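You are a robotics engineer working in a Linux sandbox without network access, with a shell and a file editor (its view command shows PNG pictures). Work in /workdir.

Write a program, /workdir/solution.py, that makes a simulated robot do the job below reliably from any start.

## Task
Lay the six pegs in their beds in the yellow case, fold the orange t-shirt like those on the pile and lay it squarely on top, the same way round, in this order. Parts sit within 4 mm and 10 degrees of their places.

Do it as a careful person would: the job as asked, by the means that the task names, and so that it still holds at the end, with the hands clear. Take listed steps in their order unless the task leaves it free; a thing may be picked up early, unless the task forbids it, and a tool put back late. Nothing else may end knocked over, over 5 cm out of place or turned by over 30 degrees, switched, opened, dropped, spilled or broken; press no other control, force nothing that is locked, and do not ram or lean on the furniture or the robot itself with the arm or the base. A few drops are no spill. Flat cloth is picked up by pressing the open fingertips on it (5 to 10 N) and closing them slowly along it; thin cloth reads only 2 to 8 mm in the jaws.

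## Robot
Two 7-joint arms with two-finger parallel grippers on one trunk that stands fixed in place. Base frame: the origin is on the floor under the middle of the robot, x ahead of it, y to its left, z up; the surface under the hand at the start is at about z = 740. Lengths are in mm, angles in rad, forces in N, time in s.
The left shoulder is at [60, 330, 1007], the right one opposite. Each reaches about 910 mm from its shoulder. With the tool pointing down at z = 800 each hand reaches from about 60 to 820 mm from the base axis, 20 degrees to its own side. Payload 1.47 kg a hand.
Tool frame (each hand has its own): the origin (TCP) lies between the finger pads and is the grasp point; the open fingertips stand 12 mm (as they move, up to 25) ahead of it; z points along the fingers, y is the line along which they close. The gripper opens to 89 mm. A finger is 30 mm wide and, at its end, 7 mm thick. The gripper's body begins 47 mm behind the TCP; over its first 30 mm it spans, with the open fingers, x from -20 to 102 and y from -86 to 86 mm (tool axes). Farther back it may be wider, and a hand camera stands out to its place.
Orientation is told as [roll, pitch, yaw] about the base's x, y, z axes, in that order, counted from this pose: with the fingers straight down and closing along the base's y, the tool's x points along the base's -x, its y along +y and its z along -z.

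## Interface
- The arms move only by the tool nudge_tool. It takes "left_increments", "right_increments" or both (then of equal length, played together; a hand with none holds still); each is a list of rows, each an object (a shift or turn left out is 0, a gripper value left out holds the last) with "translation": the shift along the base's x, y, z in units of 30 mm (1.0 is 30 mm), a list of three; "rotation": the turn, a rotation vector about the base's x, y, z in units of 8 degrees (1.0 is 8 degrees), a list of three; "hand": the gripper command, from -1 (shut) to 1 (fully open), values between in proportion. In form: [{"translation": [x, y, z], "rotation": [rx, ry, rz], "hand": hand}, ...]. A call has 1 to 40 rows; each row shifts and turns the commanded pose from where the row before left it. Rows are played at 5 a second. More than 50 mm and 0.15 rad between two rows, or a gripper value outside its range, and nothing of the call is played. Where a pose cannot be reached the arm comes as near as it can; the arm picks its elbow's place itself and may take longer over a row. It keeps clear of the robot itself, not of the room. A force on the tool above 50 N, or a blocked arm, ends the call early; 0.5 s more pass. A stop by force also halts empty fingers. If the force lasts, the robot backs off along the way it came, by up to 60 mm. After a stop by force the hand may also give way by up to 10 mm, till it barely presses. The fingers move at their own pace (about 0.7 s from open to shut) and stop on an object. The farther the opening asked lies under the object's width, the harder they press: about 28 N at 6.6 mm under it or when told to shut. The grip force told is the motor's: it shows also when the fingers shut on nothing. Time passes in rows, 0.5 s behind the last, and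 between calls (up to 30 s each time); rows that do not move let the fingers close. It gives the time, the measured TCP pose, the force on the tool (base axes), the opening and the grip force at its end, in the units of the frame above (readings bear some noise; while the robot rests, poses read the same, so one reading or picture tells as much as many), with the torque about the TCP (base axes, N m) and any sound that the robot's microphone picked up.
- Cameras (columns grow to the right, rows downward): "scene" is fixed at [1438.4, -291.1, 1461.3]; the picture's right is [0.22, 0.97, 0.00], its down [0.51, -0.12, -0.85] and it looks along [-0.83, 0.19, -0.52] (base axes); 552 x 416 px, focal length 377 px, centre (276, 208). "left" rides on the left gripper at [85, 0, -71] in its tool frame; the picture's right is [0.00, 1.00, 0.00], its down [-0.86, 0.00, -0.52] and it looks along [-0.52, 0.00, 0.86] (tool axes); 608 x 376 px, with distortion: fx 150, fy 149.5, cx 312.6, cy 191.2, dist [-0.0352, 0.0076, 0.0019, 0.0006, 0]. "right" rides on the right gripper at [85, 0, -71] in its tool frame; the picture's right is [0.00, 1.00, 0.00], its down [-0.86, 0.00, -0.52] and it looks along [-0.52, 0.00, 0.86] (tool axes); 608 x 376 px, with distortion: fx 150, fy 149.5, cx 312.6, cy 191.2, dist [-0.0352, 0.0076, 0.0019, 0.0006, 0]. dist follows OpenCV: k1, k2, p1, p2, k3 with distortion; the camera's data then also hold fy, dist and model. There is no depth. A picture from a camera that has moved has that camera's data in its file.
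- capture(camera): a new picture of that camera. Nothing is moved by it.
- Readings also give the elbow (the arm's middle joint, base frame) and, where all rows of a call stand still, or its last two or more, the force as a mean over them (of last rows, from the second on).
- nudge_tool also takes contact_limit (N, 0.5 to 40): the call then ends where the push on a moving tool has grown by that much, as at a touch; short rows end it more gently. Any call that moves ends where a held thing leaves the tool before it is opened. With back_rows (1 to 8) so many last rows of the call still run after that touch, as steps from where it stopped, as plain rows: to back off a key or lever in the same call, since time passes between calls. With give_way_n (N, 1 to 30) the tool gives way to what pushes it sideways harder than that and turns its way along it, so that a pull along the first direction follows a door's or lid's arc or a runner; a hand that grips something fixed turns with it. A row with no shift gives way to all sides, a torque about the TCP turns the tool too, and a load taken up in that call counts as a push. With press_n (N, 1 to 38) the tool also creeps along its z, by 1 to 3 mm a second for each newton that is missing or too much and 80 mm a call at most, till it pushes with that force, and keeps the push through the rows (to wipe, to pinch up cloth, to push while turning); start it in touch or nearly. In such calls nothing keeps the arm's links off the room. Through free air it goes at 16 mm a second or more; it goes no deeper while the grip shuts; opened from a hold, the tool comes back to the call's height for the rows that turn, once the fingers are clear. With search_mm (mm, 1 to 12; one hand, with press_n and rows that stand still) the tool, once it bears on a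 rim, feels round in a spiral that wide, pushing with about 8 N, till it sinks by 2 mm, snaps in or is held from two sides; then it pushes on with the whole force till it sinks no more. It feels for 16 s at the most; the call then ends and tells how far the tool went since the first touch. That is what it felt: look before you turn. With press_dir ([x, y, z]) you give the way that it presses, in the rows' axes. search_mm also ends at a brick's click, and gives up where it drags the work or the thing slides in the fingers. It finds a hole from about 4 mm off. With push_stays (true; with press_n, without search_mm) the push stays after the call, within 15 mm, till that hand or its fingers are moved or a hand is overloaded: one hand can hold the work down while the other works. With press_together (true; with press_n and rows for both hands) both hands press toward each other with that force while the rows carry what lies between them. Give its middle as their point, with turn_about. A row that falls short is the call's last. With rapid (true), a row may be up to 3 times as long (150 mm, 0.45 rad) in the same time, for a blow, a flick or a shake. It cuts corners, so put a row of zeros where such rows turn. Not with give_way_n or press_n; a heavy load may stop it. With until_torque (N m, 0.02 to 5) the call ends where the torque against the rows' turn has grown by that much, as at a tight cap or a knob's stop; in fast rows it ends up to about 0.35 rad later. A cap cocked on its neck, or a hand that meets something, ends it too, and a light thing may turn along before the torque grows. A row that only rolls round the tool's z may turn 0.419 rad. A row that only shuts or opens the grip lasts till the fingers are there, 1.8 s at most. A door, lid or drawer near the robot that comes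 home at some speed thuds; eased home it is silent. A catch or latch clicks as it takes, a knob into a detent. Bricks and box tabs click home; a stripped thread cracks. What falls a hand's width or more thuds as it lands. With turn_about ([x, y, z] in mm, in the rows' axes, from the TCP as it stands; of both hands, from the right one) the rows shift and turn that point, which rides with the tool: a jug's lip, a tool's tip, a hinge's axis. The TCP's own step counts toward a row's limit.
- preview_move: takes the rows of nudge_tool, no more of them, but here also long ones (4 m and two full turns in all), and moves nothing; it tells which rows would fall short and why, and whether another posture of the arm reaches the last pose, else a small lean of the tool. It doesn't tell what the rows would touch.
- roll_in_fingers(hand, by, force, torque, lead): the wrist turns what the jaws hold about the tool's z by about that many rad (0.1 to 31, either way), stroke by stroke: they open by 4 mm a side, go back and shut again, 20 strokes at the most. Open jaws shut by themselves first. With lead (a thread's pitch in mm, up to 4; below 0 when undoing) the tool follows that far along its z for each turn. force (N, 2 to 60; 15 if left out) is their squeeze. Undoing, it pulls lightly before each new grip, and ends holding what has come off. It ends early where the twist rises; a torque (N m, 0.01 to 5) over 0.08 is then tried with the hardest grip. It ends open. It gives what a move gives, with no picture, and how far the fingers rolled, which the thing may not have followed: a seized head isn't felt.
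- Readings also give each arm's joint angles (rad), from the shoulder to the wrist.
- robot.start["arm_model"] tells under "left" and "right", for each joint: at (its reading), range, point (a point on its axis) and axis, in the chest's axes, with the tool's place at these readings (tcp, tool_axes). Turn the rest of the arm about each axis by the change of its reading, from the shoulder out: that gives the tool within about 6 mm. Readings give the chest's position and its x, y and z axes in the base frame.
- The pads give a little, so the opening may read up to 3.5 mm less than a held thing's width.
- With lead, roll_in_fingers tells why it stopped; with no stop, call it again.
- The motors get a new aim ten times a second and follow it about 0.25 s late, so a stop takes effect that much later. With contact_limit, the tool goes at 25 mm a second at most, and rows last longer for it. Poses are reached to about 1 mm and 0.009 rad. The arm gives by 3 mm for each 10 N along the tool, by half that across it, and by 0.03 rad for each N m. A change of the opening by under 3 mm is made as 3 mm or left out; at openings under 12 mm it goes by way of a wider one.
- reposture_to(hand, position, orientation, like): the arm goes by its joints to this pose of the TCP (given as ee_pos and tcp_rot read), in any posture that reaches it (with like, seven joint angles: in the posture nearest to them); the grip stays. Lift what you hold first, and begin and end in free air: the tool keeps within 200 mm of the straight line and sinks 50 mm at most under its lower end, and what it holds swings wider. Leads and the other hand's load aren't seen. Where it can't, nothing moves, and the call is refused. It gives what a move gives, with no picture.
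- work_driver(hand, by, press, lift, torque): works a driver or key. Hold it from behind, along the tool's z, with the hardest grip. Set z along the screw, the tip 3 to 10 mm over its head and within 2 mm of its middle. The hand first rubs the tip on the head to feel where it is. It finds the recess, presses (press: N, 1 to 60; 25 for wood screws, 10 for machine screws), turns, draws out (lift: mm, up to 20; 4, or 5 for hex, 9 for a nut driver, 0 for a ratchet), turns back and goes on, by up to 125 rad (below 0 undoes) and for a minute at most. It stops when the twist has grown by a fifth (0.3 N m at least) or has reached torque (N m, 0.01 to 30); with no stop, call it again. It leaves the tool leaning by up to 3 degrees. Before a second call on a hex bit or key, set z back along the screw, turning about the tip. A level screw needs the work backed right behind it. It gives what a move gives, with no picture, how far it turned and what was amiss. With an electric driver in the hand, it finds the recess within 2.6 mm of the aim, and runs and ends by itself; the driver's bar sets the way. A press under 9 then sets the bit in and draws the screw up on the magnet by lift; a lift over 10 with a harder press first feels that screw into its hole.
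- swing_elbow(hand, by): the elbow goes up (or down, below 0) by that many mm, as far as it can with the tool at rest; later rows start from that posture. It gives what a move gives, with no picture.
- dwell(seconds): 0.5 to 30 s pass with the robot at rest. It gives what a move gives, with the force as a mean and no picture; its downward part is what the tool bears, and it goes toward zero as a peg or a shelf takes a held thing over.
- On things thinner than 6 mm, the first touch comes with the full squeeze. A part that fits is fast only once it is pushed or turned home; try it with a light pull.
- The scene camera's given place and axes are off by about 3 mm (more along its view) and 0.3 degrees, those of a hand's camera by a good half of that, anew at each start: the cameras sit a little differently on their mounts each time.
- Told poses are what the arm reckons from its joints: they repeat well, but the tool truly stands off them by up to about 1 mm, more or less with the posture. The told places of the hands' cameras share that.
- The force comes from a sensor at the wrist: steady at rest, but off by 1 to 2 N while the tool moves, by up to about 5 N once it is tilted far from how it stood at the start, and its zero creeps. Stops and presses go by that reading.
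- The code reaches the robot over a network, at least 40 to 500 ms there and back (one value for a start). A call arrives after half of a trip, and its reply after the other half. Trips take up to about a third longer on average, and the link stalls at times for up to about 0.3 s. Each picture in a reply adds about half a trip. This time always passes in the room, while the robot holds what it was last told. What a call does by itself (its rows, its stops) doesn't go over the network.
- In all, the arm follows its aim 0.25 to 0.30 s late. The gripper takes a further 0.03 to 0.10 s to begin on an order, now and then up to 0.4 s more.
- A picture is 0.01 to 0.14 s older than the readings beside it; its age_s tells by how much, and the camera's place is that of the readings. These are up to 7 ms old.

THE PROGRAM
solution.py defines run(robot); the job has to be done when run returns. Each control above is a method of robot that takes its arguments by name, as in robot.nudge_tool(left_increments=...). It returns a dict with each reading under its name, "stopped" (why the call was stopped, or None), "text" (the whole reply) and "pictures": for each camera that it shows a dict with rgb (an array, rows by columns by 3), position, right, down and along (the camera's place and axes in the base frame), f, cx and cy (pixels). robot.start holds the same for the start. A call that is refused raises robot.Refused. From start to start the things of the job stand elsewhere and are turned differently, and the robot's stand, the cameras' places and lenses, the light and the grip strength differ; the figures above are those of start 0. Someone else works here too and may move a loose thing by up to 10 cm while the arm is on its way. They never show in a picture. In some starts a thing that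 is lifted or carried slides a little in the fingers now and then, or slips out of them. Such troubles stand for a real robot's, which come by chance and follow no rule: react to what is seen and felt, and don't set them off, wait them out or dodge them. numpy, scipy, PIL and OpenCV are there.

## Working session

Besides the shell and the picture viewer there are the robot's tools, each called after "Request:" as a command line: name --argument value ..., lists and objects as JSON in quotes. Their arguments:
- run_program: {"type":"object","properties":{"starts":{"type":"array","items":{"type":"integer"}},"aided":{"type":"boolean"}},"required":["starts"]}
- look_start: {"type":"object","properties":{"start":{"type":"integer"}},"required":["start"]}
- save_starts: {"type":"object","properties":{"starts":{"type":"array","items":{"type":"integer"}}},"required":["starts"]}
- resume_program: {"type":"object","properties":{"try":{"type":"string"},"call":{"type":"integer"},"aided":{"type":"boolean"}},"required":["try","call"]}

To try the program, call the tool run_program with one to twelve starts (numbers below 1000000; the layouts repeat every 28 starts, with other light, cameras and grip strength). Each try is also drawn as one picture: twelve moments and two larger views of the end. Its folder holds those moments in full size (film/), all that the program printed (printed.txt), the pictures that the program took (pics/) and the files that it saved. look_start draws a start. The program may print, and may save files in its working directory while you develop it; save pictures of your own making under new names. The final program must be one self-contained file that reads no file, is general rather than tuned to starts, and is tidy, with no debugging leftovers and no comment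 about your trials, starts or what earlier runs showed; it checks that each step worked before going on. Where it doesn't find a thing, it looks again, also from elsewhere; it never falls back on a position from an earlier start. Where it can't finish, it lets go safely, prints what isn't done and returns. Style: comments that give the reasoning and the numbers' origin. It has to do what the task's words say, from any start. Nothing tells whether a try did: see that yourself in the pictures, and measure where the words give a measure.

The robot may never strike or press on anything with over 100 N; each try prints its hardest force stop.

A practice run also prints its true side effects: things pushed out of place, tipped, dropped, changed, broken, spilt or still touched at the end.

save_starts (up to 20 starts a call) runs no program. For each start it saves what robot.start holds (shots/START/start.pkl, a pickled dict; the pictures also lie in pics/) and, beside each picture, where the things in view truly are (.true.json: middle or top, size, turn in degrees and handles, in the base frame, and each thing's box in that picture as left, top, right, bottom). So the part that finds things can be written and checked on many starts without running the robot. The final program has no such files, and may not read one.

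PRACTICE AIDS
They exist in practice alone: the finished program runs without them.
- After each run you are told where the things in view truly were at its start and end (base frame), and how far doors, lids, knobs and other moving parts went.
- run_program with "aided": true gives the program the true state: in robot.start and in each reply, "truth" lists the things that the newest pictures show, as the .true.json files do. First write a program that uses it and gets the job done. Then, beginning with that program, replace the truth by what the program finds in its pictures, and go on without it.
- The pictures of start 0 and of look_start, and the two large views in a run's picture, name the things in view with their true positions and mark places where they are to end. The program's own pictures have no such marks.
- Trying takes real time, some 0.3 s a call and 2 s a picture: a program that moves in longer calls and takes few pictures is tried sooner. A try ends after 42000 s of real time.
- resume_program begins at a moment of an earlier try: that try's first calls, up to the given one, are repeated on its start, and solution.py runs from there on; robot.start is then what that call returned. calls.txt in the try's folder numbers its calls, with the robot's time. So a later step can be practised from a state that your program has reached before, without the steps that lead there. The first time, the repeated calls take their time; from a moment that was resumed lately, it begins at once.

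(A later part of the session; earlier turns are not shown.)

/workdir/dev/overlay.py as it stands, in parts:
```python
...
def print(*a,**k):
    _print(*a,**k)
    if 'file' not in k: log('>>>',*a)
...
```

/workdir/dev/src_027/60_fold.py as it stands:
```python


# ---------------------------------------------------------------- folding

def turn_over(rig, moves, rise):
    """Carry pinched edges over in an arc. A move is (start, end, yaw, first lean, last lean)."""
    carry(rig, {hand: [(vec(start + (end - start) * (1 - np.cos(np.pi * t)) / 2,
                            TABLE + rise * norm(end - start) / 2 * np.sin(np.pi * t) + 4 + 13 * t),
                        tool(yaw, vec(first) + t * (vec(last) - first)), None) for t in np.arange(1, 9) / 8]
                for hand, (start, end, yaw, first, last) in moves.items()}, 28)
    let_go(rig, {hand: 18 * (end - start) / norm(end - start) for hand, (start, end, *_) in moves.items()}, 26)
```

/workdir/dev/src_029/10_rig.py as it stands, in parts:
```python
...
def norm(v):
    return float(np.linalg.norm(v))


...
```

```bash
cd /workdir; cat dev/src/60_fold.py dev/src/70_job.py; cat dev/overlay.py; cat dev/x_f1.py; cat dev/x_s3.py
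```

```text
# ---------------------------------------------------------------- folding

HALF_WIDTH = 90     # to the creases; rounded over them, the strip is as wide as the pile
FOLDED = vec(195, 176)   # a shirt of the pile, over its bulging sides
GATHER = 18         # a pinch gathers half of its opening: that much more cloth ends in the fingers


def turn_over(rig, moves, arch):
    """Carry pinched edges over in an arc. A move is (start, end, yaw, first lean, last lean)."""
    if pinch(rig, {hand: (start, tool(yaw, first)) for hand, (start, _, yaw, first, _) in moves.items()}):
        rig.move({hand: [(vec(start + (end - start) * (1 - np.cos(np.pi * t)) / 2,
                              TABLE + arch * norm(end - start) / 2 * np.sin(np.pi * t) + 4 + 13 * t),
                          tool(yaw, first + t * (last - first)), None) for t in np.arange(1, 9) / 8]
                  for hand, (start, end, yaw, first, last) in moves.items()}, 28)
        let_go(rig, {hand: 18 * (end - start) / norm(end - start) for hand, (start, end, *_) in moves.items()}, 26)


def fold_side(rig, site, cloth, pose, side):
    """Fold one side over the back: the hand of that side takes the sleeve, the other the hem's corner."""
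    far, near = ('left', 'right')[::side]
    out, yaw = side * heading(pose[2] + 90)[:2], pose[2] - 180
    hem = cloth.extent(pose, 0, side * 100 - 20, side * 100 + 20)[0]
    moves = {}
    # The fingers end leaning back toward the crease, which lays the edge down flat.
    for hand, v, inset, first, last in ((near, hem + 20, 10, 0, 28), (far, 272, 14, -10, 38)):
        other_edge, edge = side * cloth.extent(pose, 1, v - 17, v + 22)[::side]
        crease = HALF_WIDTH if side > 0 else np.clip(2 * HALF_WIDTH + other_edge, 78, 104)
        start, end = placed([(v, side * (edge - inset)), (v, side * (2 * crease + GATHER - edge + inset))], pose)
        moves[hand] = start, end, yaw, first * out, last * out
    # The near hand crosses the shirt low, under the other arm.
    far_x, near_x = moves[far][0][0], moves[near][0][0]
    rig.hover(far, vec(moves[far][0], TABLE + 190), tool(yaw, moves[far][3]), 45)
    rig.hover(near, vec(near_x, site.y - side * 140, TABLE + 190), tool(yaw), 0)
    rig.move({near: [(vec(near_x, site.y - side * 110, TABLE + 60), None, 36), (vec(moves[near][0], TABLE + 45), None, None)]})
    turn_over(rig, moves, 0.8)
    rig.move({far: [(rig.tip(far) + 50 * UP, tool(yaw), None), (vec(far_x, site.y + side * 160, TABLE + 190), None, None)],
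              near: [(vec(near_x, site.y - side * 40, TABLE + 85), None, None),
                     (vec(near_x, site.y - side * 160, TABLE + 190), tool(-180), None)]})
    cloth = view_shirt(rig, site)
    if side * cloth.extent(pose, 1)[::side][1] > HALF_WIDTH + 32:
        raise Setback('a side of the shirt is not folded in')
    return cloth


def fold_in_half(rig, site, cloth, pose):
    """Carry the shoulders over, to 22 mm beyond the hem: the bend takes up that much of the length."""
    pose = cloth.centred(pose, 30, 330)
    (hem, collar), width = cloth.extent(pose, 0), np.ptp(cloth.extent(pose, 1))
    if collar - hem < 360 or not 160 < width < 205:
        raise Setback('the shirt is not folded to an even strip')
    ahead, left = heading(pose[2])[:2], heading(pose[2] + 90)[:2]
    moves = {}
    for hand, side in SIDE.items():
        u = side * 64
        v = cloth.extent(pose, 0, u - 12, u + 12)[1] - 20
        start, end = placed([(v, u), (hem - 22 + collar - v + GATHER, u)], pose)
        # The hands are only 128 mm apart, so their bodies lean away from each other.
        moves[hand] = start, end, pose[2] - 180 + 90 * side, -side * 18 * left, -side * 14 * left + 12 * ahead
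    hover_over(rig, {hand: (start, tool(yaw, first)) for hand, (start, _, yaw, first, _) in moves.items()})
    turn_over(rig, moves, 0.85)
    cloth = view_shirt(rig, site, TABLE + 14)
    if not cloth.face_up or max(abs(cloth.as_packet()[1] - FOLDED)) > 32:
        raise Setback('the shirt is not folded in half')


# ---------------------------------------------------------------- onto the pile

def landing(length):
    """The hands' way over the pile: ahead of its middle, and above its top.

    The collar comes down on the near edge and stays there while the hands sink
    and go on. They end 35 mm short of the far edge, for the pinch lets out that much.
    """
    return (-137, length + 15), (-68, length - 55), (5, 80), (38, 40), (57, 20)


def lay_on_pile(rig, cloth, pile):
    """Hang the folded shirt by its bend, which also straightens it, and lay it down collar first."""
    pose, (length, _) = cloth.as_packet()

    def place(hand, frame, ahead):
        """The hands are only 122 mm apart, so their bodies lean away from each other."""
        side = SIDE[hand]
        return (placed([(ahead, 61 * side)], frame)[0],
                tool(frame[2] - 180 + 90 * side, -13 * side * heading(frame[2] + 90)[:2]))

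    def follow(frame, floor, stations, step):
        carry(rig, {hand: [(vec(spot, floor + z), axes, None) for ahead, z in stations
                           for spot, axes in [place(hand, frame, ahead)]] for hand in SIDE}, step)

    take_hold(rig, {hand: place(hand, pose, cloth.extent(pose, 0, 61 * side - 15, 61 * side + 15)[1] - 14)
                    for hand, side in SIDE.items()}, 40)
    follow(pose, TABLE, [(length / 2 - 14, 25), (length / 2 - 34, 120), (length / 2 - 40, length + 30)], 28)
    follow(pile, PILE_TOP, landing(length), 20)
    # The opened fingers comb out over the bend before they rise.
    rig.move({hand: [(rig.tip(hand) + ahead * heading(pile[2]) + up * UP, rig.axes(hand), 34) for ahead, up in
                     ((0, 1), (0, 2), (0, 3), (15, 5), (30, 6), (45, 8), (55, 40))] for hand in SIDE})


def stack(rig, site):
    """Bring the pile behind the folded shirt, where both hands reach it, and lay the shirt on it; gives its pose."""
    site.move_basket(rig, site.basket_aside)
    site.find_board(rig)
    if not site.board_is_home():    # someone has moved it, and there it is to be put back
        site.board_home = site.board
    site.move_board(rig, vec(site.board[0], min(site.y + 60, -60), 0))
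    stand_back(rig, site)
    pile = search(rig, 'left', site.board[:2] - [60, 0], locate_pile, 330)
    lay_on_pile(rig, view_shirt(rig, site, TABLE + 14), pile)
    return pile


def inspect_stack(rig, site, pile):
    """Hold the shirt on the pile to the measures of a neat fold, less 5 mm for the measurement."""
    stand_back(rig, site)
    picture = look_over(rig, 'left', pile[:2] - [20, 0], 360)
    stand_back(rig, site)
    cloth = Cloth(picture, pile, PILE_TOP + 14)
    pose, size = cloth.as_packet()
    if max(abs(size - FOLDED)) > 20:
        raise Setback('the shirt is not folded to the size of the pile')
    for axis in (0, 1):
        marks = np.arange(10, size[1 - axis] - 10, 8) - size[1 - axis] / 2
        edges = np.median([cloth.extent(pose, axis, mark - 4, mark + 4) for mark in marks], axis=0)
        if max(abs(cloth.extent(pose, axis) - edges)) > 11:
            raise Setback('something sticks out of the folded shirt')
        if max(abs(cloth.extent(pile, axis) - FOLDED[axis] / 2 * vec(-1, 1))) > 20:
            raise Setback("the shirt does not lie along the pile's edges")
    # The pile shows beside the shirt if it was moved meanwhile.
    bare = (cloth.grid.view(picture, picture.blueness(), PILE_TOP) > 0.15) & ~grown(cloth.patch, 25)
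    if np.sum(bare & cloth.grid.draw(placed(box(340, 280), pile))) > 60:
        raise Setback('the shirt does not cover the pile')
    # On a flat shirt the print begins 105 mm below the collar, so a tucked collar shows as less.
    motif = local(cloth.print, pose)
    if not cloth.face_up or abs(motif[:, 1].mean()) > 18 or np.percentile(motif[:, 0], 1) + size[0] / 2 < 90:
        raise Setback('the collar does not show in the middle')


def take_off_board(rig, site, cloth):
    """Lift the shirt by a place well inside it; how high that lies is felt."""
    inner = cloth.grid.xy[~grown(~cloth.patch, 35)]
    spot = min(inner, key=lambda place: norm(place - shoulder('right')[:2]), default=cloth.middle)
    rig.hover('right', vec(spot, TABLE + 190), tool(-180))
    rig.go('right', vec(spot, PILE_TOP + 50), tool(-180), 36)
    rig.touch_down('right', TABLE)
    pinch(rig, {'right': (spot, tool(-180))}, floor=rig.tip('right')[2] - 6)
    put_down(rig, site)


def clear_site(rig, site):
    """Before another attempt: the shirt goes back on the table, and the board to its place."""
    put_down(rig, site)
    if not site.board_is_home():
        for _ in range(3):
            cloth = view_shirt(rig, site, PILE_TOP)
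            if cloth.points[:, 0].max() < site.board[0] - BOARD_SIZE[0] / 2:
                return site.move_board(rig, site.board_home)
            take_off_board(rig, site, cloth)
        raise Setback('the shirt does not come off the pile')


def fold_and_stack(rig, site):
    """After a setback the shirt is spread out anew; what is laid on the pile for the third time stays there."""
    laid = 0
    for attempt in range(9):
        try:
            clear_site(rig, site)
            site.move_basket(rig, site.basket_aside)
            cloth, pose = spread(rig, site, attempt)
            for side in (1, -1):
                cloth = fold_side(rig, site, cloth, pose, side)
            fold_in_half(rig, site, cloth, pose)
            pile = stack(rig, site)
            laid += 1
            return inspect_stack(rig, site, pile)
        except Setback as setback:
            if laid == 3 or attempt == 8:
                raise
            print('Trying again:', setback)


# ---------------------------------------------------------------- the job

def run(robot):
    rig = Rig(robot)
    undone = ['laying the pegs in the case', 'folding the shirt neatly onto the pile', 'putting things back']
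    try:
        # The left arm works at the case, so the right one waits in front of its own shoulder.
        rig.move({'left': [(vec(500, 270, 1050), tool(-270), None)], 'right': [(vec(480, -330, 1080), tool(-180), None)]})
        case = lay_pegs(rig, vec(520, 220, 0))
        undone.pop(0)
        rig.go('left', vec(450, 280, 1050), tool(-180))
        site = Site(rig, case)
        try:
            fold_and_stack(rig, site)
            undone.pop(0)
        except Setback as setback:
            print('Giving up:', setback)
            put_down(rig, site)
        site.move_board(rig, site.board_home)
        site.move_basket(rig, site.basket_home)
        stand_back(rig, site)
        # The shirt was swung about beside the case, so the pegs are looked over once more.
        lay_pegs(rig, case)
        stand_back(rig, site)
        undone.pop()
    except Setback as setback:
        print('Giving up:', setback)
        rise(rig)
    print('Not done: ' + '; '.join(undone) if undone else 'Done.')

# ===== development overlay: logging only =====
import time as _time, sys as _sys
def log(*a):
    with open('log.txt','a') as f: print(*a,file=f)
def fm(v,d=0): return None if v is None else (np.round(np.asarray(v,float),d).tolist() if d else np.round(np.asarray(v,float)).astype(int).tolist())
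LAST={}; THINGS={}; NOW=[]; CALL=[0]
class Spy:
    def __init__(s,robot):
        s.r=robot; s.start=robot.start; s.Refused=robot.Refused; s.note(robot.start)
    def note(s,r):
        LAST.update({k:v for k,v in r.items() if 'grip_width' in k})
        if r.get('truth') is not None and r.get('pictures'):
            NOW[:]=r['truth']
        for t in r.get('truth',[]): THINGS[t['name']]=t
    def __getattr__(s,name):
        def call(**kw):
            t=_time.time()
            try: r=getattr(s.r,name)(**kw)
            except s.Refused as e: CALL[0]+=1; log('    REFUSED',name,kw.get('hand'),fm(kw.get('position')),str(e)[:200]); raise
            CALL[0]+=1; s.note(r)
            f=_sys._getframe(1); who=[]
            while f and len(who)<2:
                if f.f_code.co_name not in ('play','move','go','grip','look','touch_down','wrapped','<listcomp>','<dictcomp>'): who.append(f.f_code.co_name)
                f=f.f_back
            if name=='capture':
                import pickle
                sh=THINGS.get('orange t-shirt')
                pickle.dump((dict(r['pictures'][kw['camera']],opening=r.get(kw['camera']+'_grip_width',LAST.get(kw['camera']+'_grip_width'))),list(NOW),who),open(f'cap_{CALL[0]:03d}.pkl','wb'))
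                log(f"#{CALL[0]} cap {kw['camera']} {who[0]}",*([fm(sh['own_corners']),fm(sh['neck']),sh['lies_open']] if sh and 'peg' not in ''.join(who) else []))
            else:
                hs=[h for h in SIDE if h+'_increments' in kw or kw.get('hand')==h] or list(SIDE)
                log(f"#{CALL[0]} {who[0]} t={r['time_s']} r={_time.time()-t:.0f}",*[f"{h[0].upper()}={fm(r[h+'_ee_pos'],1 if 'peg' in ''.join(who) else 0)} w{r[h+'_grip_width']} g{r[h+'_gripper_force']:.0f} {fm(r[h+'_contact_force'])}"+(f" e{fm(r[h+'_elbow'])} j{fm(np.degrees(r[h+'_joint angles']))}" if 'reach' in r['text'] or name=='reposture_to' else '') for h in hs],(r.get('stopped') or '').replace('the force on the tool changed by as much as was asked','TOUCH').replace('stopped in ','').split('; the commanded')[0][:110],*['!!'+l[:190] for l in r['text'].split('\n') if 'reach' in l or 'sound' in l or 'sank' in l])
            return r
        return call
def spy_on(*names):
    for n in names:
        def make(f,n):
            def wrapped(*a,**k):
                r=f(*a,**k)
                def show(x):
                    if isinstance(x,(tuple,list)): return [show(y) for y in x]
                    if isinstance(x,np.ndarray): return fm(x,1) if x.size<20 else x.shape
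                    if isinstance(x,(float,np.floating)): return round(float(x),3)
                    return x
                log('   ',n,show(r)); return r
            return wrapped
        globals()[n]=make(globals()[n],n)
_print=print
def print(*a,**k):
    _print(*a,**k)
    if 'file' not in k: log('>>>',*a)
P0={0:406.4,1:460.6,2:450.5,3:420.6,4:473.7,5:444.1,6:384.8,7:365.0,8:428.0,9:451.0,10:389.0,11:385.6,12:404.8,13:449.7,14:387.2,15:398.2,16:374.2,17:443.4,18:376.6,19:381.5,20:443.5,21:422.4,22:381.4,23:436.0,24:362.3,25:445.6,26:457.4,27:455.0}
def variant(robot,starts): return int(np.argmin([abs(P0[s]-robot.start['right_ee_pos'][0]) for s in starts]))
_move=Rig.move
def move(self,ways,step=40,**o):
    ok=_move(self,ways,step,**o)
    for h,w in ways.items():
        t=[x[0] for x in w if x[0] is not None]
        if t and 'contact_limit' not in o and norm(self.tip(h)-t[-1])>6: log('    SHORT',h,fm(t[-1]),fm(self.tip(h)-t[-1]))
    return ok
Rig.move=move
STARTS=[3,5,7,9,11,13,14,15,16,18,20,21]
spy_on('find_lowest','take_lowest','locate_basket','locate_pile','locate_board')
V=[0]
_match=Cloth.match
def match(self,o):
    r=_match(self,o)
    if r[1]>0.6: log('    match',len(o),fm(o[0]),fm(r[0]),round(float(r[1]),3),self.face_up)
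    return r
Cloth.match=match
_site=Site.__init__
def site_init(self,rig,case): _site(self,rig,case); log('site',self.hem,self.y)
Site.__init__=site_init
_landing=landing
def landing(L):
    if V[0]%2==0: return _landing(L)
    return (-160,L+10),(-150,L-22),(-75,L-33),(-20,120),(10,80),(38,40),(57,20)
_lay=lay_on_pile
def lay_on_pile(rig,cloth,pile):
    pose,size=cloth.as_packet(); log('   package',fm(pose,1),fm(size),'V%d'%(V[0]%2)); _lay(rig,cloth,pile)
_insp=inspect_stack; N=[0]
def inspect_stack(rig,site,pile):
    N[0]+=1; err=None
    try: _insp(rig,site,pile)
    except Setback as e: err=e
    import glob,pickle
    d,_,_=pickle.load(open(sorted(glob.glob('cap_*.pkl'))[-1],'rb'))
    pose,size=Cloth(Picture(d,89,rig.mount['left']),pile,PILE_TOP+14).as_packet()
    log('   RESULT',err,fm(pose-pile,1),fm(size),THINGS.get('orange t-shirt'),THINGS.get('folded blue t-shirt'))
    rig.hover('right',vec(pile[0]-20,pile[1]-190,TABLE+220),facing('right',50))
    look_from(rig,'right',vec(pile[0]-20,pile[1]-250,TABLE+105),facing('right',75))
    stand_back(rig,site)
    if N[0]==1 and V[0] in (0,1,2,3): raise Setback('forced')
    if N[0]==1 and err: raise err
_run=run
def run(robot):
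    V[0]=variant(robot,STARTS); log('variant',V[0])
    try: _run(Spy(robot))
    except Exception:
        import traceback; log(traceback.format_exc())
DRY=False
SPREAD_TRIES=6
STARTS=[0,1,4,8,12,17,19,24,2,10,26,6]
spy_on('find_lowest','take_lowest','locate_basket','locate_pile','locate_board')
def T(rig,what):
    if not DRY: log('   *',what); rig.look('scene')
_match=Cloth.match
def match(self,o):
    r=_match(self,o)
    if r[1]>0.7: log('    match',len(o),fm(o[0]),fm(r[0]),round(float(r[1]),3),self.shows_print)
    return r
Cloth.match=match
_carry=carry
def carry(rig,ways,step=40):
    if list(ways)==['right'] and len(ways['right'])==3:
        _carry(rig,{'right':ways['right'][:2]},step); T(rig,'lifting'); _carry(rig,{'right':ways['right'][2:]},step); T(rig,'lifted')
    else: _carry(rig,ways,step)
_hold=hold_apart
def hold_apart(rig,*a): _hold(rig,*a); T(rig,'apart')
def pinch_in(rig,places,inward,opening):
    ways={}
    for hand,(spot,axes) in places.items():
        corner=abs(axes[2,0])*15+abs(axes[2,1])*(opening/2+7)
        ways[hand]=[(vec(spot,TABLE+corner+above),axes,opening) for above in (60,18,6)]
    rig.move(ways)
    rows={h:[{'translation':[0,0,0]}]*3+[{'translation':(vec(inward[h],0)*(a-b)/2/30).tolist(),'hand':2*b/OPEN-1} for a,b in ((opening,30),(30,20),(20,12))]+[{'hand':-1}] for h in places}
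    rig.play(rows,press_n=6)
    if not all(holds_cloth(rig,h) for h in places): raise Setback('no catch')
def lay_on_pile(rig,site,cloth,pile,kind):
    pose,(L,W)=cloth.as_packet()
    log('   package',fm(pose,1),fm([L,W]),kind)
    ahead=heading(pose[2])[:2]; left=heading(pose[2]+90)[:2]
    A=heading(pile[2])[:2]; Lf=heading(pile[2]+90)[:2]
    P=lambda v,u,z:vec(placed([(v,u)],pose)[0],z)
    Q=lambda v,u,z:vec(placed([(v,u)],pile)[0]-[3,0],PILE_TOP+z)
    if kind[:2]=='E2':
        take_hold(rig,{h:(P(cloth.extent(pose,0,s*60-15,s*60+15)[1]-14,s*60,0)[:2],tool(pose[2]-180+90*s,-s*13*left)) for h,s in SIDE.items()},40)
        u=61; end=L/2-12; ax={h:tool(pile[2]-180+90*s,-s*13*Lf) for h,s in SIDE.items()}; ax2=ax; v0=L/2-14
    elif kind[:2]=='E3':
        places={h:(P(L/2-28,cloth.extent(pose,1,L/2-45,L/2-13)[(s+1)//2]-s*14,0)[:2],tool(pose[2]-180,-s*20*left)) for h,s in SIDE.items()}
        hover_over(rig,places); pinch_in(rig,places,{h:-s*left for h,s in SIDE.items()},42)
        u=norm(rig.tip('left')-rig.tip('right'))/2+2; end=L/2-26; v0=L/2-28
        ax={h:tool(pile[2]-180,-s*30*Lf) for h,s in SIDE.items()}; ax2={h:tool(pile[2]-180,-s*50*Lf) for h,s in SIDE.items()}
    if kind[:2] in ('E2','E3'):
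        T(rig,'pinched')
        if kind[2]=='h':
            carry(rig,{h:[(P(v0,s*u,TABLE+25),None,None),(P(v0-20,s*u,TABLE+120),None,None),(Q(-L/2-35,s*u,L+15),ax[h],None)] for h,s in SIDE.items()},28); T(rig,'up')
            way=[(-L/2+35,L-55),(0.1*L,80),(end-25,40),(end,20)]
        else:
            carry(rig,{h:[(P(v0,s*u,TABLE+25),None,None),(P(v0+25,s*u,TABLE+95),None,None),(Q(-L/2-10,s*u,60),ax[h],None)] for h,s in SIDE.items()},22); T(rig,'up')
            way=[(-L/2+35,60),(0.1*L,55),(end-25,38),(end,20)]
        carry(rig,{h:[(Q(v,s*u,z),(ax if i<2 else ax2)[h],None) for i,(v,z) in enumerate(way)] for h,s in SIDE.items()},20); T(rig,'down')
        if kind[:2]=='E2':
            rig.move({h:[(rig.tip(h)+vec(A*a,up),rig.axes(h),34) for a,up in ((0,1),(0,2),(0,3),(15,5),(30,6),(45,8),(55,40))] for h in SIDE})
        else:
            rig.move({h:[(rig.tip(h)+vec(s*Lf*a,up),rig.axes(h),30) for a,up in ((0,1),(0,2),(0,3),(15,5),(30,7),(45,12),(55,45))] for h,s in SIDE.items()})
        return
    # E1: by the shoulders, let go with a strong lean
    e={h:cloth.extent(pose,0,s*60-12,s*60+12)[0] for h,s in SIDE.items()}
    take_hold(rig,{h:(P(e[h]+34,s*60,0)[:2],tool(pose[2]-180+90*s,-s*13*left+10*ahead)) for h,s in SIDE.items()},54); T(rig,'pinched')
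    v0=np.mean(list(e.values()))+34; D=L/2-v0-22
    carry(rig,{h:[(P(v0+x,s*61,TABLE+z),None,None) for x,z in ((3,20),(25,80),(80,140),(D+10,D+45),(D+10,D+100))] for h,s in SIDE.items()},28); T(rig,'up')
    far=L/2
    carry(rig,{h:[(Q(far-x,s*61,z),tool(pile[2]-180+90*s,-s*13*Lf+a*A),None) for x,z,a in ((-5,D+50,25),(-5,D+10,25),(0.3*D,0.75*D,30),(0.7*D,0.45*D,40),(D-10,35,52),(D+6,20,55))] for h,s in SIDE.items()},22); T(rig,'down')
    rig.move({h:[(rig.tip(h)+vec(-A*a,up),rig.axes(h),30) for a,up in ((0,1),(0,2),(0,3),(15,4),(35,6),(55,12),(65,45))] for h in SIDE})
def report(rig,site,pile,what):
    stand_back(rig,site)
    p=look_over(rig,'left',pile[:2]-[20,0],360); stand_back(rig,site)
    if not DRY:
        pose,size=Cloth(p,pile,PILE_TOP+14).as_packet()
        log('   RESULT',what,fm(pose-pile,1),fm(size),THINGS.get('orange t-shirt'),THINGS.get('folded blue t-shirt'))
    rig.hover('right',vec(pile[0]-20,pile[1]-190,TABLE+220),facing('right',50))
    look_from(rig,'right',vec(pile[0]-20,pile[1]-250,TABLE+105),facing('right',75))
    stand_back(rig,site)
KINDS=['E2h','E3h','E2l','E3l','E1','E2h','E3h','E2l','E3l','E1','E2h','E3h']
def body(robot):
    v=variant(robot,STARTS); log('variant',v)
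    rig=Rig(Spy(robot))
    rig.move({'left':[(vec(500,270,1050),tool(-270),None)],'right':[(vec(480,-330,1080),tool(-180),None)]})
    case=search_case(rig,vec(520,220,0)); calibrate(rig,case)
    rig.go('left',vec(450,280,1050),tool(-180))
    site=Site(rig,case); log('site',site.hem,site.y)
    site.move_basket(rig,site.basket_aside)
    if not DRY:
        cloth,pose=spread(rig,site)
        for side in (1,-1): cloth=fold_side(rig,site,cloth,pose,side)
        fold_in_half(rig,site,cloth,pose,[35,35,25][v%3] if KINDS[v]!='E1' else 15,[12,32][v//6])
        cloth=view_shirt(rig,site,TABLE+14); log('   half',[fm(x,1) for x in cloth.as_packet()])
    site.move_basket(rig,site.basket_aside)
    site.move_board(rig,vec(site.board[0],min(site.y+60,-60),0))
    stand_back(rig,site)
    pile=locate_pile(look_over(rig,'left',site.board[:2]-[60,0],330))
    if DRY:
        cloth=Cloth.__new__(Cloth); g=Grid(site.spot(-30,-86),site.spot(160,86),2); cloth.points=g.xy.reshape(-1,2); cloth.middle=cloth.points.mean(0); stand_back(rig,site)
    else: cloth=view_shirt(rig,site,TABLE+14)
    lay_on_pile(rig,site,cloth,pile,KINDS[v])
    report(rig,site,pile,'laid')
    site.move_board(rig,site.board_home)
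    site.move_basket(rig,site.basket_home)
    stand_back(rig,site)
if DRY:
    def holds_cloth(rig,hand): return True
def run(robot):
    try: body(robot)
    except Exception:
        import traceback; log(traceback.format_exc())
```

```bash
cd /workdir; cat dev/src/20_see.py dev/src/30_pegs.py
```

```text
# ---------------------------------------------------------------- seeing

class Picture:
    """A picture with its camera; the mount is that camera's error in the tool's axes."""

    def __init__(self, data, opening=None, mount=(0, 0, 0)):
        self.data = data
        self.rgb = np.asarray(data['rgb'], np.float32)
        self.position = vec(data['position'])
        self.axes = np.array([data['right'], data['down'], data['along']], float)
        self.focal = vec(data['f'], data.get('fy', data['f']))
        self.centre = vec(data['cx'], data['cy'])
        self.dist = vec(data.get('dist', np.zeros(5)))
        self.hidden = np.zeros(self.rgb.shape[:2], np.uint8)
        if opening is not None:
            tool_axes = self.axes.T @ np.array([[0, 1, 0], [-0.856, 0, -0.517], [-0.517, 0, 0.856]])
            tcp = self.position - tool_axes @ CAMERA
            self.position += tool_axes @ mount
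            self.hide_gripper(tcp, tool_axes, opening)

    def hide_gripper(self, tcp, axes, opening):
        """Mark what a hand's camera shows of its own gripper, with 2.5 mm to spare."""
        self.hidden[292:] = 1
        lead = np.interp(opening, (35, 50, 70, OPEN), (TIP, 23, 18.5, 12.5))
        # Depth behind the tips, half width and outer face of a finger and of its linkage.
        for parts in (((-2.5, 14, 10), (35, 17.5, 17)), ((30, 17.5, 17), (60, 17.5, 36))):
            for side in (-1, 1):
                corners = [(x, side * (opening / 2 + y), lead - back)
                           for back, half, outer in parts for x in (-half, half) for y in (-2.5, outer)]
                hull = cv2.convexHull(self.pixels(tcp + corners @ axes.T).astype(np.int32))
                cv2.fillConvexPoly(self.hidden, hull, 1)

    def pixels(self, points):
        seen = (points - self.position) @ self.axes.T
        x, y = (seen[..., i] / np.maximum(seen[..., 2], 1.0) for i in (0, 1))
        k1, k2, p1, p2, k3 = self.dist
        r2 = x * x + y * y
        radial = 1 + r2 * (k1 + r2 * (k2 + r2 * k3))
        bent = np.stack([x * radial + 2 * p1 * x * y + p2 * (r2 + 2 * x * x),
                         y * radial + 2 * p2 * x * y + p1 * (r2 + 2 * y * y)], axis=-1)
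        return np.clip(self.centre + self.focal * bent, -9, 9999)

    def sample(self, image, points):
        """The image's values at a 2-D array of places; NaN where they are not seen."""
        u, v = np.moveaxis(self.pixels(points).astype(np.float32), -1, 0)
        values = cv2.remap(np.asarray(image, np.float32), u, v, cv2.INTER_LINEAR, borderMode=cv2.BORDER_REPLICATE)
        values[cv2.remap(self.hidden, u, v, cv2.INTER_NEAREST, borderValue=1) > 0] = np.nan
        return values

    def warmth(self):
        """Red less blue. Being linear, it keeps a blurred edge in its place."""
        return (self.rgb[..., 0] - self.rgb[..., 2]) / 200

    def blueness(self):
        r, g, b = np.moveaxis(self.rgb, -1, 0)
        return (b - np.maximum(r, 0.8 * g)) / (b + r + 30)

    def yellowness(self):
        r, g, b = np.moveaxis(self.rgb, -1, 0)
        return (np.minimum(r, g) - b) / (np.maximum(r, g) + 30) - np.maximum(r - 1.3 * g, 0) / (r + 30)

    def redness(self):
        return (self.rgb[..., 0] - self.rgb[..., 1]) / (self.rgb[..., 0] + 30)

    def whiteness(self):
        """In any light, white has more blue than the table, wood and the floor have."""
        blue = self.rgb[..., 2] - 0.7 * self.rgb[..., 1]
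        return blue / np.percentile(blue, 95)

    def orangeness(self):
        """Above 0 on the shirt: the limit on green lies halfway between it and wood, in any light."""
        r, g, _ = np.moveaxis(self.rgb, -1, 0)
        return 0.38 + 0.0015 * r - (g + 3) / (r + 3)


def grown(mask, size):
    return cv2.dilate(mask.astype(np.uint8), np.ones((size, size), np.uint8)) > 0


class Grid:
    """A level raster over the table: rows go along x, columns along y."""

    def __init__(self, low, high, pitch):
        self.low, self.pitch = vec(low), pitch
        self.xy = np.stack(np.meshgrid(*(np.arange(a, b, pitch) for a, b in zip(low, high)),
                                       indexing='ij'), axis=-1).astype(float)
        self.shape = self.xy.shape[:2]

    def view(self, picture, image, z):
        """The image as if all that it shows lay at the height z."""
        return picture.sample(image, np.dstack([self.xy, np.full(self.shape, z)]))

    def draw(self, *polygons):
        mask = np.zeros(self.shape, np.uint8)
        for polygon in polygons:
            cells = (np.asarray(polygon)[:, 1::-1] - self.low[::-1]) / self.pitch
            cv2.fillPoly(mask, [np.round(cells * 8).astype(np.int32)], 1, shift=3)
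        return mask > 0


def placed(points, pose):
    """Points of a thing's own frame, for a thing at the pose (x, y, yaw)."""
    return pose[:2] + np.asarray(points, float) @ np.array([heading(pose[2])[:2], heading(pose[2] + 90)[:2]])


def local(points, pose):
    """Places as seen from a pose: the inverse of placed()."""
    return placed(np.asarray(points, float) - pose[:2], vec(0, 0, -pose[2]))


def box(length, width):
    return np.array([[-1, -1], [1, -1], [1, 1], [-1, 1]]) * [length / 2, width / 2]


def find_boxes(grid, score, size, margin, count, yaws=range(0, 180, 6), hollow=False):
    """Poses of boxes of this size, or of their rims, that score higher than the band round them.

    Gives up to count pairs (contrast, pose), the best first. The weakest side
    of the band counts most, so that a strip of something larger is no match.
    Places without a score (NaN) are left out, up to half of the box.
    """
    reach = grid.pitch * np.ceil((norm(size) / 2 + 1.5 * margin) / grid.pitch)
    stamp = Grid([-reach] * 2, [reach + 0.1] * 2, grid.pitch)
    known = np.dstack([np.nan_to_num(score), ~np.isnan(score)]).astype(np.float32)
    contrasts = []
    for yaw in yaws:
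        pose = vec(0, 0, yaw)
        inner = stamp.draw(placed(box(*(vec(size) - 3)), pose))
        if hollow:
            inner &= ~stamp.draw(placed(box(*(vec(size) - 2 * margin)), pose))
        band = stamp.draw(placed(box(*(vec(size) + 2 * margin)), pose))
        band &= ~stamp.draw(placed(box(*size), pose))
        left = stamp.xy @ heading(yaw + 90)[:2] > 0
        sums = [cv2.filter2D(known, -1, (m / m.sum()).astype(np.float32), borderType=cv2.BORDER_CONSTANT)
                for m in (inner, band & left, band & ~left)]
        means = [both[..., 0] / np.maximum(both[..., 1], 0.5) for both in sums]
        contrasts.append(means[0] - 0.75 * np.maximum(*means[1:]) - 0.25 * np.minimum(*means[1:]))
    best, best_yaw = np.max(contrasts, axis=0), vec(*yaws)[np.argmax(contrasts, axis=0)]
    border = int(min(size) / 2 / grid.pitch)
    best = np.pad(best[border:-border, border:-border], border, constant_values=-1)
    found = []
    for _ in range(count):
        cell = np.unravel_index(np.argmax(best), best.shape)
        found.append((best[cell], vec(grid.xy[cell], best_yaw[cell])))
        best[grid.draw(placed(box(*(1.7 * vec(size))), found[-1][1]))] = -1
    return found


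def edge(normal, points):
    """Rows (u, v, normal's u, normal's v) of points on one side of an outline."""
    points = np.array(list(points), float)
    return np.column_stack([points, np.tile(normal, (len(points), 1))])


def box_edges(length, width, corner):
    """The sides of a box, without its rounded corners."""
    along, across = (np.arange(corner - half, half - corner, 3) for half in (length / 2, width / 2))
    return np.vstack([edge((s, 0), ((s * length / 2, v) for v in across)) for s in (1, -1)]
                     + [edge((0, s), ((u, s * width / 2) for u in along)) for s in (1, -1)])


def fit_prism(picture, score, edges, bottom, top, pose, searches):
    """Fit an upright prism's silhouette to the places where the score falls.

    Each of the searches is how far to either side an edge is looked for. Length
    and width are left free, so that blur or a camera that is a little higher
    than told do not shift the result. Gives the pose, the two apparent scales
    and the share of the visible outline that has an edge (1 mm off counts half).
    """
    points, normals = edges[:, :2], edges[:, 2:]
    half = np.abs(points).max(axis=0)
    pose, swell, share = vec(pose), np.zeros(2), 0.0
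    for search in searches:
        p = placed(points * (1 + swell / half), pose)
        n = placed(normals, vec(0, 0, pose[2]))
        # Where a side faces the camera, its foot bounds the silhouette.
        z = np.where(np.sum(n * (picture.position[:2] - p), axis=1) > 0, bottom, top)
        offsets = np.arange(-search - 1, search + 1.01, 0.25)
        line = p[:, None] + offsets[:, None] * n[:, None]
        values = picture.sample(score, np.dstack([line, np.broadcast_to(z[:, None], line.shape[:2])]))
        seen = ~np.isnan(values).any(axis=1)
        if seen.sum() < 12:
            return pose, 1 + swell / half, 0.0
        fall = np.maximum(values[seen, :-8] - values[seen, 8:], 0)
        peak = fall.max(axis=1)
        crest = np.maximum(fall - 0.7 * peak[:, None], 0) + 1e-9
        miss = crest @ offsets[4:-4] / crest.sum(axis=1)
        turning = points[:, 0] * normals[:, 1] - points[:, 1] * normals[:, 0]
        slopes = np.column_stack([n, turning / 50, points * normals / half])[seen]
        strength = np.clip(peak / (np.percentile(peak, 60) + 1e-9), 0, 1) ** 2
        stiffness = np.diag([0.02, 0.02, 0.02, 0.5, 0.5])
        change, spread = np.zeros(5), 2.0 * search
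        for _ in range(7):
            weight = strength / (1 + ((miss - slopes @ change) / spread) ** 2)
            change = np.linalg.solve(slopes.T * weight @ slopes + stiffness,
                                     slopes.T * weight @ miss - stiffness @ vec(0, 0, 0, swell))
            spread = max(spread / 2, 0.25 * search)
        pose += vec(change[:2], np.degrees(change[2] / 50))
        swell += change[3:]
        share = np.mean((peak > 0.04) / (1 + (miss - slopes @ change) ** 2))
    return pose, 1 + swell / half, share


# ---------------------------------------------------------------- the pegs

# Shapes as measured in rectified pictures of the hand's camera. A bed is 79 by
# 22 mm and 4 mm deep, which leaves a peg 1.5 mm of play to each side.
CASE_SIZE, CASE_TOP, BED_FLOOR = (184, 140), TABLE + 15, TABLE + 11
CASE_EDGES = box_edges(*CASE_SIZE, 4)
BEDS = np.array([(u, v) for u in (-44, 44) for v in (-44, 0, 44)])
# A peg's head is at +u. Its legs taper so little that they tell nothing of its
# place along u, so their normals are taken as square to it.
PEG_HEIGHT, TRAY_FLOOR = 16, TABLE + 4
PEG_EDGES = np.vstack([edge((0, s), ((u, s * np.interp(u, (-38, 12), (6.1, 9)))
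                                     for u in np.arange(-34, 31, 2.5))) for s in (1, -1)]
                      + [edge((1, 0), ((37, v) for v in np.linspace(-4, 4, 6))),
                         edge((-1, 0), ((-37, v) for v in (-5.2, -4.4, -3.6, 3.6, 4.4, 5.2)))])
PEG_GRASP = 10      # from the middle toward the head, whose sides are parallel
PEG_BELOW = 6.5     # so much stays below the fingertips: the bed's depth and 2.5 mm
# A bench 120 mm high stands just left of the table. At the first height the whole
# hand clears it, at the second the fingers' linkage; lower, the hand feels its way.
ABOVE_BENCH, CARRYING = TABLE + 130, TABLE + 75


def across(pose):
    """Axes for jaws that shut across this pose's length.

    Of the two yaws, take the one with the camera away from the bench and well
    away from the wrist's stop.
    """
    return tool(nearest_turn(pose[2], -245, 180))


def in_frame(pose, frame):
    """A pose as seen from another, for things that look alike when turned by half."""
    return vec(local([pose[:2]], frame)[0], nearest_turn(pose[2] - frame[2], 0, 180))


def lies_on(peg, case):
    return bool(np.all(np.abs(in_frame(peg, case)[:2]) < vec(CASE_SIZE) / 2 + 5))


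def look_down(rig, pose, ahead=0):
    """A picture from straight above a pose, or from so much ahead of it."""
    axes = across(pose)
    rig.go('left', vec(pose[:2] + (ahead - CAMERA[0]) * axes[:2, 0], ABOVE_BENCH), axes)
    return rig.look('left')


def without_pegs(picture, image):
    return np.where(grown(picture.blueness() > 0.15, 5), np.nan, image)


def fit_case(picture, case, search):
    return fit_prism(picture, without_pegs(picture, picture.warmth()), CASE_EDGES, TABLE, CASE_TOP, case,
                     [search, search, 3, 2, 2])


def locate_case(picture, near, spread=230):
    """The case's exact pose, with the yaw that is nearest to the one it had."""
    grid = Grid(near[:2] - spread, near[:2] + spread, 2.5)
    # The case's yellowness is about 0.5, that of the table and of wood under 0.3.
    score = np.clip(grid.view(picture, without_pegs(picture, picture.yellowness()), CASE_TOP - 4), 0.2, 0.6) - 0.2
    (contrast, found), = find_boxes(grid, score, CASE_SIZE, 14, 1)
    case, scales, share = fit_case(picture, vec(found[:2], nearest_turn(found[2], near[2], 180)), 9)
    if contrast < 0.05 or share < 0.7 or max(abs(scales - 1)) > 0.05:
        raise Setback('the case is not in view')
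    return case


def locate_pegs(picture, grid, bottom):
    """Poses of the pegs that lie at about this height, with the yaw toward the head."""
    score = np.clip(grid.view(picture, picture.blueness(), bottom + 12) * 5 - 0.4, 0, 1)
    pegs = []
    for contrast, pose in find_boxes(grid, score, (76, 17), 9, 8):
        if contrast > 0.3:
            peg, scales, share = max((fit_prism(picture, -picture.warmth(), PEG_EDGES, bottom, bottom + PEG_HEIGHT,
                                                pose + [0, 0, turn], [6, 4, 2, 2]) for turn in (0, 180)),
                                     key=lambda fit: fit[2])
            if share > 0.68 and all(norm(peg[:2] - other[:2]) > 10 for other in pegs):
                pegs.append(peg)
    return pegs


def survey(rig, middle, turn):
    """A wide picture round the middle, from another side for each turn."""
    shift, height = [((0, 0), 260), ((0, -60), 380), ((-90, 60), 300), ((90, 20), 300), ((0, -200), 340)][turn % 5]
    # The camera stands 85 mm right of the tips and sees more to its left.
    rig.go('left', vec(middle + shift + [0, 40], TABLE + height), tool(-270))
    return rig.look('left')


def search_case(rig, near):
    for turn in range(5):
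        try:
            return locate_case(survey(rig, near[:2] + [80, 0], turn), near, 380)
        except Setback:
            pass
    raise Setback('the case was not found')


def calibrate(rig, case):
    """Find how the left camera sits on its mount, for it may be 4 mm off.

    Two pictures of the case, half a turn apart: a level error shifts them in
    opposite ways, and one in height changes the case's apparent size.
    """
    shots = []
    for yaw in (-90, -270):
        rig.go('left', vec(case[:2], ABOVE_BENCH), tool(yaw))
        picture = rig.look('left')
        shots.append((picture.data, locate_case(picture, case)))
    mount = np.zeros(3)
    for _ in range(3):
        fits = [fit_case(Picture(data, rig.opening('left'), mount), seen, 4) for data, seen in shots]
        scale = np.mean([scales for _, scales, _ in fits])
        mount += rig.axes('left').T @ vec((fits[0][0] - fits[1][0])[:2] / 2,
                                          (picture.position[2] - CASE_TOP) * (1 / scale - 1))
    if norm(mount[:2]) > 7:
        raise Setback('the case has been moved')
    rig.mount['left'] = mount


def inspect_case(rig, case):
    """The case's pose, its empty beds, and the pegs that lie on it outside a bed."""
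    # The camera sees only 20 degrees beyond the vertical, hence the 30 mm.
    picture = look_down(rig, case, 30)
    seen = locate_case(picture, case)
    if norm(seen[:2] - case[:2]) > 12 or abs(seen[2] - case[2]) > 12:
        picture = look_down(rig, seen, 30)
        seen = locate_case(picture, seen)
    empty, astray = BEDS.tolist(), []
    for peg in locate_pegs(picture, Grid(seen[:2] - 160, seen[:2] + 160, 1.5), BED_FLOOR + 1):
        u, v, turn = in_frame(peg, seen)
        # The bed's play, and 1 mm for the measurement.
        beds = [bed for bed in empty if abs(u - bed[0]) < 2.6 and abs(v - bed[1]) < 2.5 and abs(turn) < 4]
        if beds:
            empty.remove(beds[0])
        elif lies_on(peg, seen):
            astray.append(peg)
    return seen, empty, astray


def find_loose_peg(rig, case, turn):
    """A peg beside the case, seen from straight above: the nearest, or after setbacks another."""
    grid = Grid(case[:2] - [260, 330], case[:2] + [440, 330], 2.5)
    picture = survey(rig, case[:2] + [110, 0], turn)
    pegs = sorted((peg for peg in locate_pegs(picture, grid, TRAY_FLOOR) if not lies_on(peg, case)),
                  key=lambda peg: peg[0])
    for peg in np.roll(pegs, -turn, axis=0):
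        near = locate_pegs(look_down(rig, peg), Grid(peg[:2] - 75, peg[:2] + 75, 1.5), TRAY_FLOOR)
        near = [pose for pose in near if norm(pose[:2] - peg[:2]) < 12]
        if near:
            return near[0]
    raise Setback('no peg is in view')


def holds_peg(rig):
    return 12 < rig.opening('left') < 23


def pick_peg(rig, peg, on_case, opening):
    """Take a peg; gives the hand's axes and the way from its tips to the middle of the peg's underside."""
    floor = CASE_TOP if on_case else TRAY_FLOOR
    spot = placed([(PEG_GRASP, 0)], peg)[0]
    axes = within_reach('left', vec(spot, floor), across(peg))
    # A leant hand touches with one finger's corner, and its tips pass the peg's middle.
    corner = abs(axes[2, 0]) * 15 + abs(axes[2, 1]) * (opening / 2 + 7)
    spot += axes[:2, 2] * 2
    rig.move({'left': [(vec(spot, ABOVE_BENCH), axes, opening), (vec(spot, CARRYING), None, None)]})
    if rig.go('left', vec(spot, floor + 25), step=5, contact_limit=5):
        rig.go('left', vec(spot, TABLE + corner - 3), step=5, contact_limit=3)
    touched = rig.tip('left')[2] - corner
    if touched + corner > floor + 10.5:
        if touched < floor + 20:
            rig.grip(['left'], 42)      # drags aside a peg that lies too close
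        raise Setback('the fingers came down on something beside the peg')
    # On the case the fingers touch 4 mm above what a peg in a bed rests on.
    ground = touched - 3 if on_case and touched > CASE_TOP - 4 else min(touched, floor + 1)
    rig.go('left', vec(spot, max(ground + PEG_BELOW + 0.4 * corner, touched + corner + 1)))
    rig.grip(['left'], 8)
    # The fingers centre the peg between them, so only its place along them can differ.
    along = across(peg)[:2, 0]
    offset = vec(peg[:2] - spot + along * (along @ (spot - rig.tip('left')[:2])), ground - rig.tip('left')[2])
    rig.go('left', vec(spot, CARRYING), step=15)
    if not holds_peg(rig):
        raise Setback('the peg is not in the fingers')
    level = across(peg).T
    return level @ axes, level @ offset


def feel_for_bed(rig, seat, axes):
    """Lower the peg, a little off if need be, till it sinks in; tells whether it may be let go."""
    if not rig.go('left', seat + 12 * UP, axes, step=5, contact_limit=5):
        return False
    for along, aside in ((0, 0), (0, 1.3), (0, -1.3), (1.9, 0), (-1.9, 0), (1.9, 1.3), (-1.9, -1.3), (0, 0)):
        rig.go('left', seat + 7.5 * UP + axes[:, 0] * along + axes[:, 1] * aside, axes)
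        if not rig.touch_down('left', seat[2] - 5):
            return False
        # On the bed's rim the peg stands 4 mm high.
        if rig.tip('left')[2] - seat[2] < 2.8:
            break
    # A peg that has tilted in the fingers stands high anywhere; the next inspection decides.
    return True


def seat_peg(rig, case, bed, lean, offset):
    """Lay the held peg in its bed. The hand keeps its lean, which keeps the peg level."""
    for attempt in range(4):
        axes = across(case) @ lean
        seat = vec(placed([bed], case)[0], BED_FLOOR) - across(case) @ offset
        rig.go('left', vec(seat[:2], CARRYING), axes, step=30)
        if not holds_peg(rig):
            raise Setback('the peg slipped out')
        # From here the hand hides half of the case: enough to tell whether it was moved.
        seen, _, share = fit_case(rig.look('left'), case, 4)
        if attempt > 1 or (share > 0.7 and norm(seen - case) < 4):
            if feel_for_bed(rig, seat, axes) or (attempt > 1 and rig.tip('left')[2] < seat[2] + 25):
                rig.grip(['left'], 26)
                return
            rig.go('left', vec(rig.tip('left')[:2], CARRYING), step=15)
        case = locate_case(look_down(rig, case, 30), case)
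    raise Setback('the peg does not go into its bed')


def return_peg(rig, peg):
    """A peg that is still in the hand is set down where it lay, not dropped."""
    if holds_peg(rig):
        rig.go('left', vec(rig.tip('left')[:2], CARRYING), step=15)
        rig.go('left', vec(peg[:2], CARRYING), across(peg), step=30)
        rig.touch_down('left', TABLE)
        rig.grip(['left'], 28)


def lay_pegs(rig, near):
    """Fill the beds one by one; the case is inspected before and after each peg."""
    case, setbacks = search_case(rig, near), 0
    for _ in range(26):
        peg = None
        try:
            if not rig.mount['left'].any():
                calibrate(rig, case)
            case, empty, astray = inspect_case(rig, case)
            if not empty:
                return case
            # A peg astray goes into the nearest bed. Else those by the bench come
            # first: they get the near pegs, for which the hand need not lean.
            if astray:
                peg = astray[setbacks % len(astray)]
                bed = min(empty, key=lambda b: norm(placed([b], case)[0] - peg[:2]))
            else:
                peg = find_loose_peg(rig, case, setbacks)
                bed = max(empty, key=lambda b: placed([b], case)[0][1])
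            # The gaps between pegs are 25 mm wide and a finger is 7 thick.
            seat_peg(rig, case, bed, *pick_peg(rig, peg, bool(astray), 27 if astray or setbacks else 30))
            rig.go('left', vec(rig.tip('left')[:2], ABOVE_BENCH), step=20)
            setbacks = 0
        except Setback as setback:
            print('Trying again:', setback)
            setbacks += 1
            if peg is not None:
                return_peg(rig, peg)
                rig.go('left', vec(rig.tip('left')[:2], ABOVE_BENCH), step=20)
            case = search_case(rig, case)
    raise Setback('not all the pegs lie in their beds')
```

```bash
cd /workdir; ls runs | tail -14; for d in runs/030_start*/; do echo $d; grep -h "package\|RESULT" $d/log.txt | sed -e "s/{'name.*own_corners/ oc/" | cut -c1-120; done; echo; grep -h "^#.* pinch" runs/030_start*/log.txt | python3 -c "
import sys,re,numpy as np
F=[]
for l in sys.stdin:
    for m in re.finditer(r'w([\d.]+) g\d+ \[(-?\d+), (-?\d+), (-?\d+)\]',l):
        f=np.linalg.norm([int(m.group(i)) for i in (2,3,4)])
        if float(m.group(1))>25: F.append(f)
        if f>11: print(l[:170].strip())
print(len(F),np.percentile(F,[50,90,99]))
"
```

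```text
029_start6
029_start8
030_start11
030_start13
030_start14
030_start15
030_start16
030_start18
030_start20
030_start21
030_start3
030_start5
030_start7
030_start9
runs/030_start11/
   package [404.0, -47.3, -0.7] [192, 169] V0
   RESULT None [-6.0, 1.6, -0.7] [191, 180]  oc': [[640.0, -87.0, 799.0], [652.0, 0.0, 802.0], [655.0, -40.0, 796.0], [6
runs/030_start13/
   package [397.6, -38.0, 2.3] [201, 174] V1
   RESULT None [-3.3, -1.2, 1.3] [199, 184]  oc': [[650.0, -114.0, 792.0], [661.0, -20.0, 794.0], [665.0, -37.0, 788.0],
runs/030_start14/
   package [399.3, -51.6, 1.7] [191, 170] V0
   RESULT None [-4.6, -0.9, -1.2] [196, 172]  oc': [[655.0, -83.0, 799.0], [660.0, -23.0, 802.0], [665.0, -29.0, 800.0],
runs/030_start15/
   package [339.5, -221.8, 0.8] [196, 172] V1
   RESULT None [-8.2, -3.2, 2.6] [193, 183]  oc': [[597.0, -196.0, 797.0], [627.0, -155.0, 798.0], [651.0, -128.0, 795.0
runs/030_start16/
   package [394.2, -52.8, 2.4] [189, 167] V0
   RESULT None [-9.7, -3.6, 3.1] [188, 174]  oc': [[631.0, -108.0, 797.0], [648.0, -35.0, 804.0], [658.0, -62.0, 791.0],
runs/030_start18/
   package [339.8, -108.7, 2.4] [199, 165] V1
   RESULT None [-10.5, -5.0, 2.2] [192, 176]  oc': [[585.0, -97.0, 800.0], [604.0, -25.0, 796.0], [608.0, -39.0, 788.0],
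runs/030_start20/
   package [360.2, -119.1, 0.9] [195, 167] V0
   RESULT None [-14.8, -1.8, 2.6] [190, 176]  oc': [[589.0, -98.0, 794.0], [591.0, -25.0, 795.0], [597.0, -25.0, 796.0],
runs/030_start21/
   package [409.5, -224.4, -4.8] [188, 174] V1
   RESULT None [-5.2, -3.0, -0.7] [188, 175]  oc': [[609.0, -220.0, 797.0], [616.0, -127.0, 803.0], [664.0, -104.0, 795.
runs/030_start3/
   package [410.6, -164.1, 0.6] [195, 183] V0
   RESULT None [-7.0, 5.0, -1.5] [197, 190]  oc': [[632.0, -132.0, 796.0], [635.0, -46.0, 795.0], [659.0, -63.0, 796.0],
   package [402.2, -160.0, 1.5] [196, 173] V0
   RESULT None [-10.0, 0.1, 1.4] [194, 183]  oc': [[627.0, -136.0, 795.0], [632.0, -74.0, 800.0], [669.0, -56.0, 803.0],
runs/030_start5/
   package [404.2, -30.4, 5.0] [183, 173] V1
   RESULT None [-6.8, 0.6, -0.3] [197, 173]  oc': [[635.0, -94.0, 802.0], [646.0, -30.0, 798.0], [654.0, -40.0, 799.0], 
   package [413.9, -28.2, 1.0] [188, 170] V1
   RESULT None [-4.8, 4.0, -1.1] [192, 177]  oc': [[614.0, -101.0, 796.0], [634.0, -6.0, 796.0], [650.0, -2.0, 799.0], [
runs/030_start7/
   package [388.4, -150.2, 1.2] [196, 166] V0
   RESULT None [-6.0, -4.3, 2.0] [196, 177]  oc': [[616.0, -134.0, 797.0], [644.0, -57.0, 794.0], [646.0, -56.0, 797.0],
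   package [391.0, -146.0, 1.7] [191, 187] V0
   RESULT the shirt is not folded to the size of the pile [-2.1, -6.5, 3.9] [186, 198]  oc': [[611.0, -163.0, 791.0], [6
runs/030_start9/
   package [405.5, -139.6, -1.5] [183, 171] V1
   RESULT None [-9.6, -0.1, -2.6] [189, 184]  oc': [[620.0, -115.0, 797.0], [629.0, -17.0, 800.0], [655.0, -46.0, 791.0]
   package [401.7, -137.0, -4.1] [183, 171] V1
   RESULT None [-3.1, 0.7, -1.6] [189, 186]  oc': [[620.0, -121.0, 797.0], [623.0, -43.0, 798.0], [658.0, -34.0, 795.0],

310 [1.         2.         3.16227766]
```

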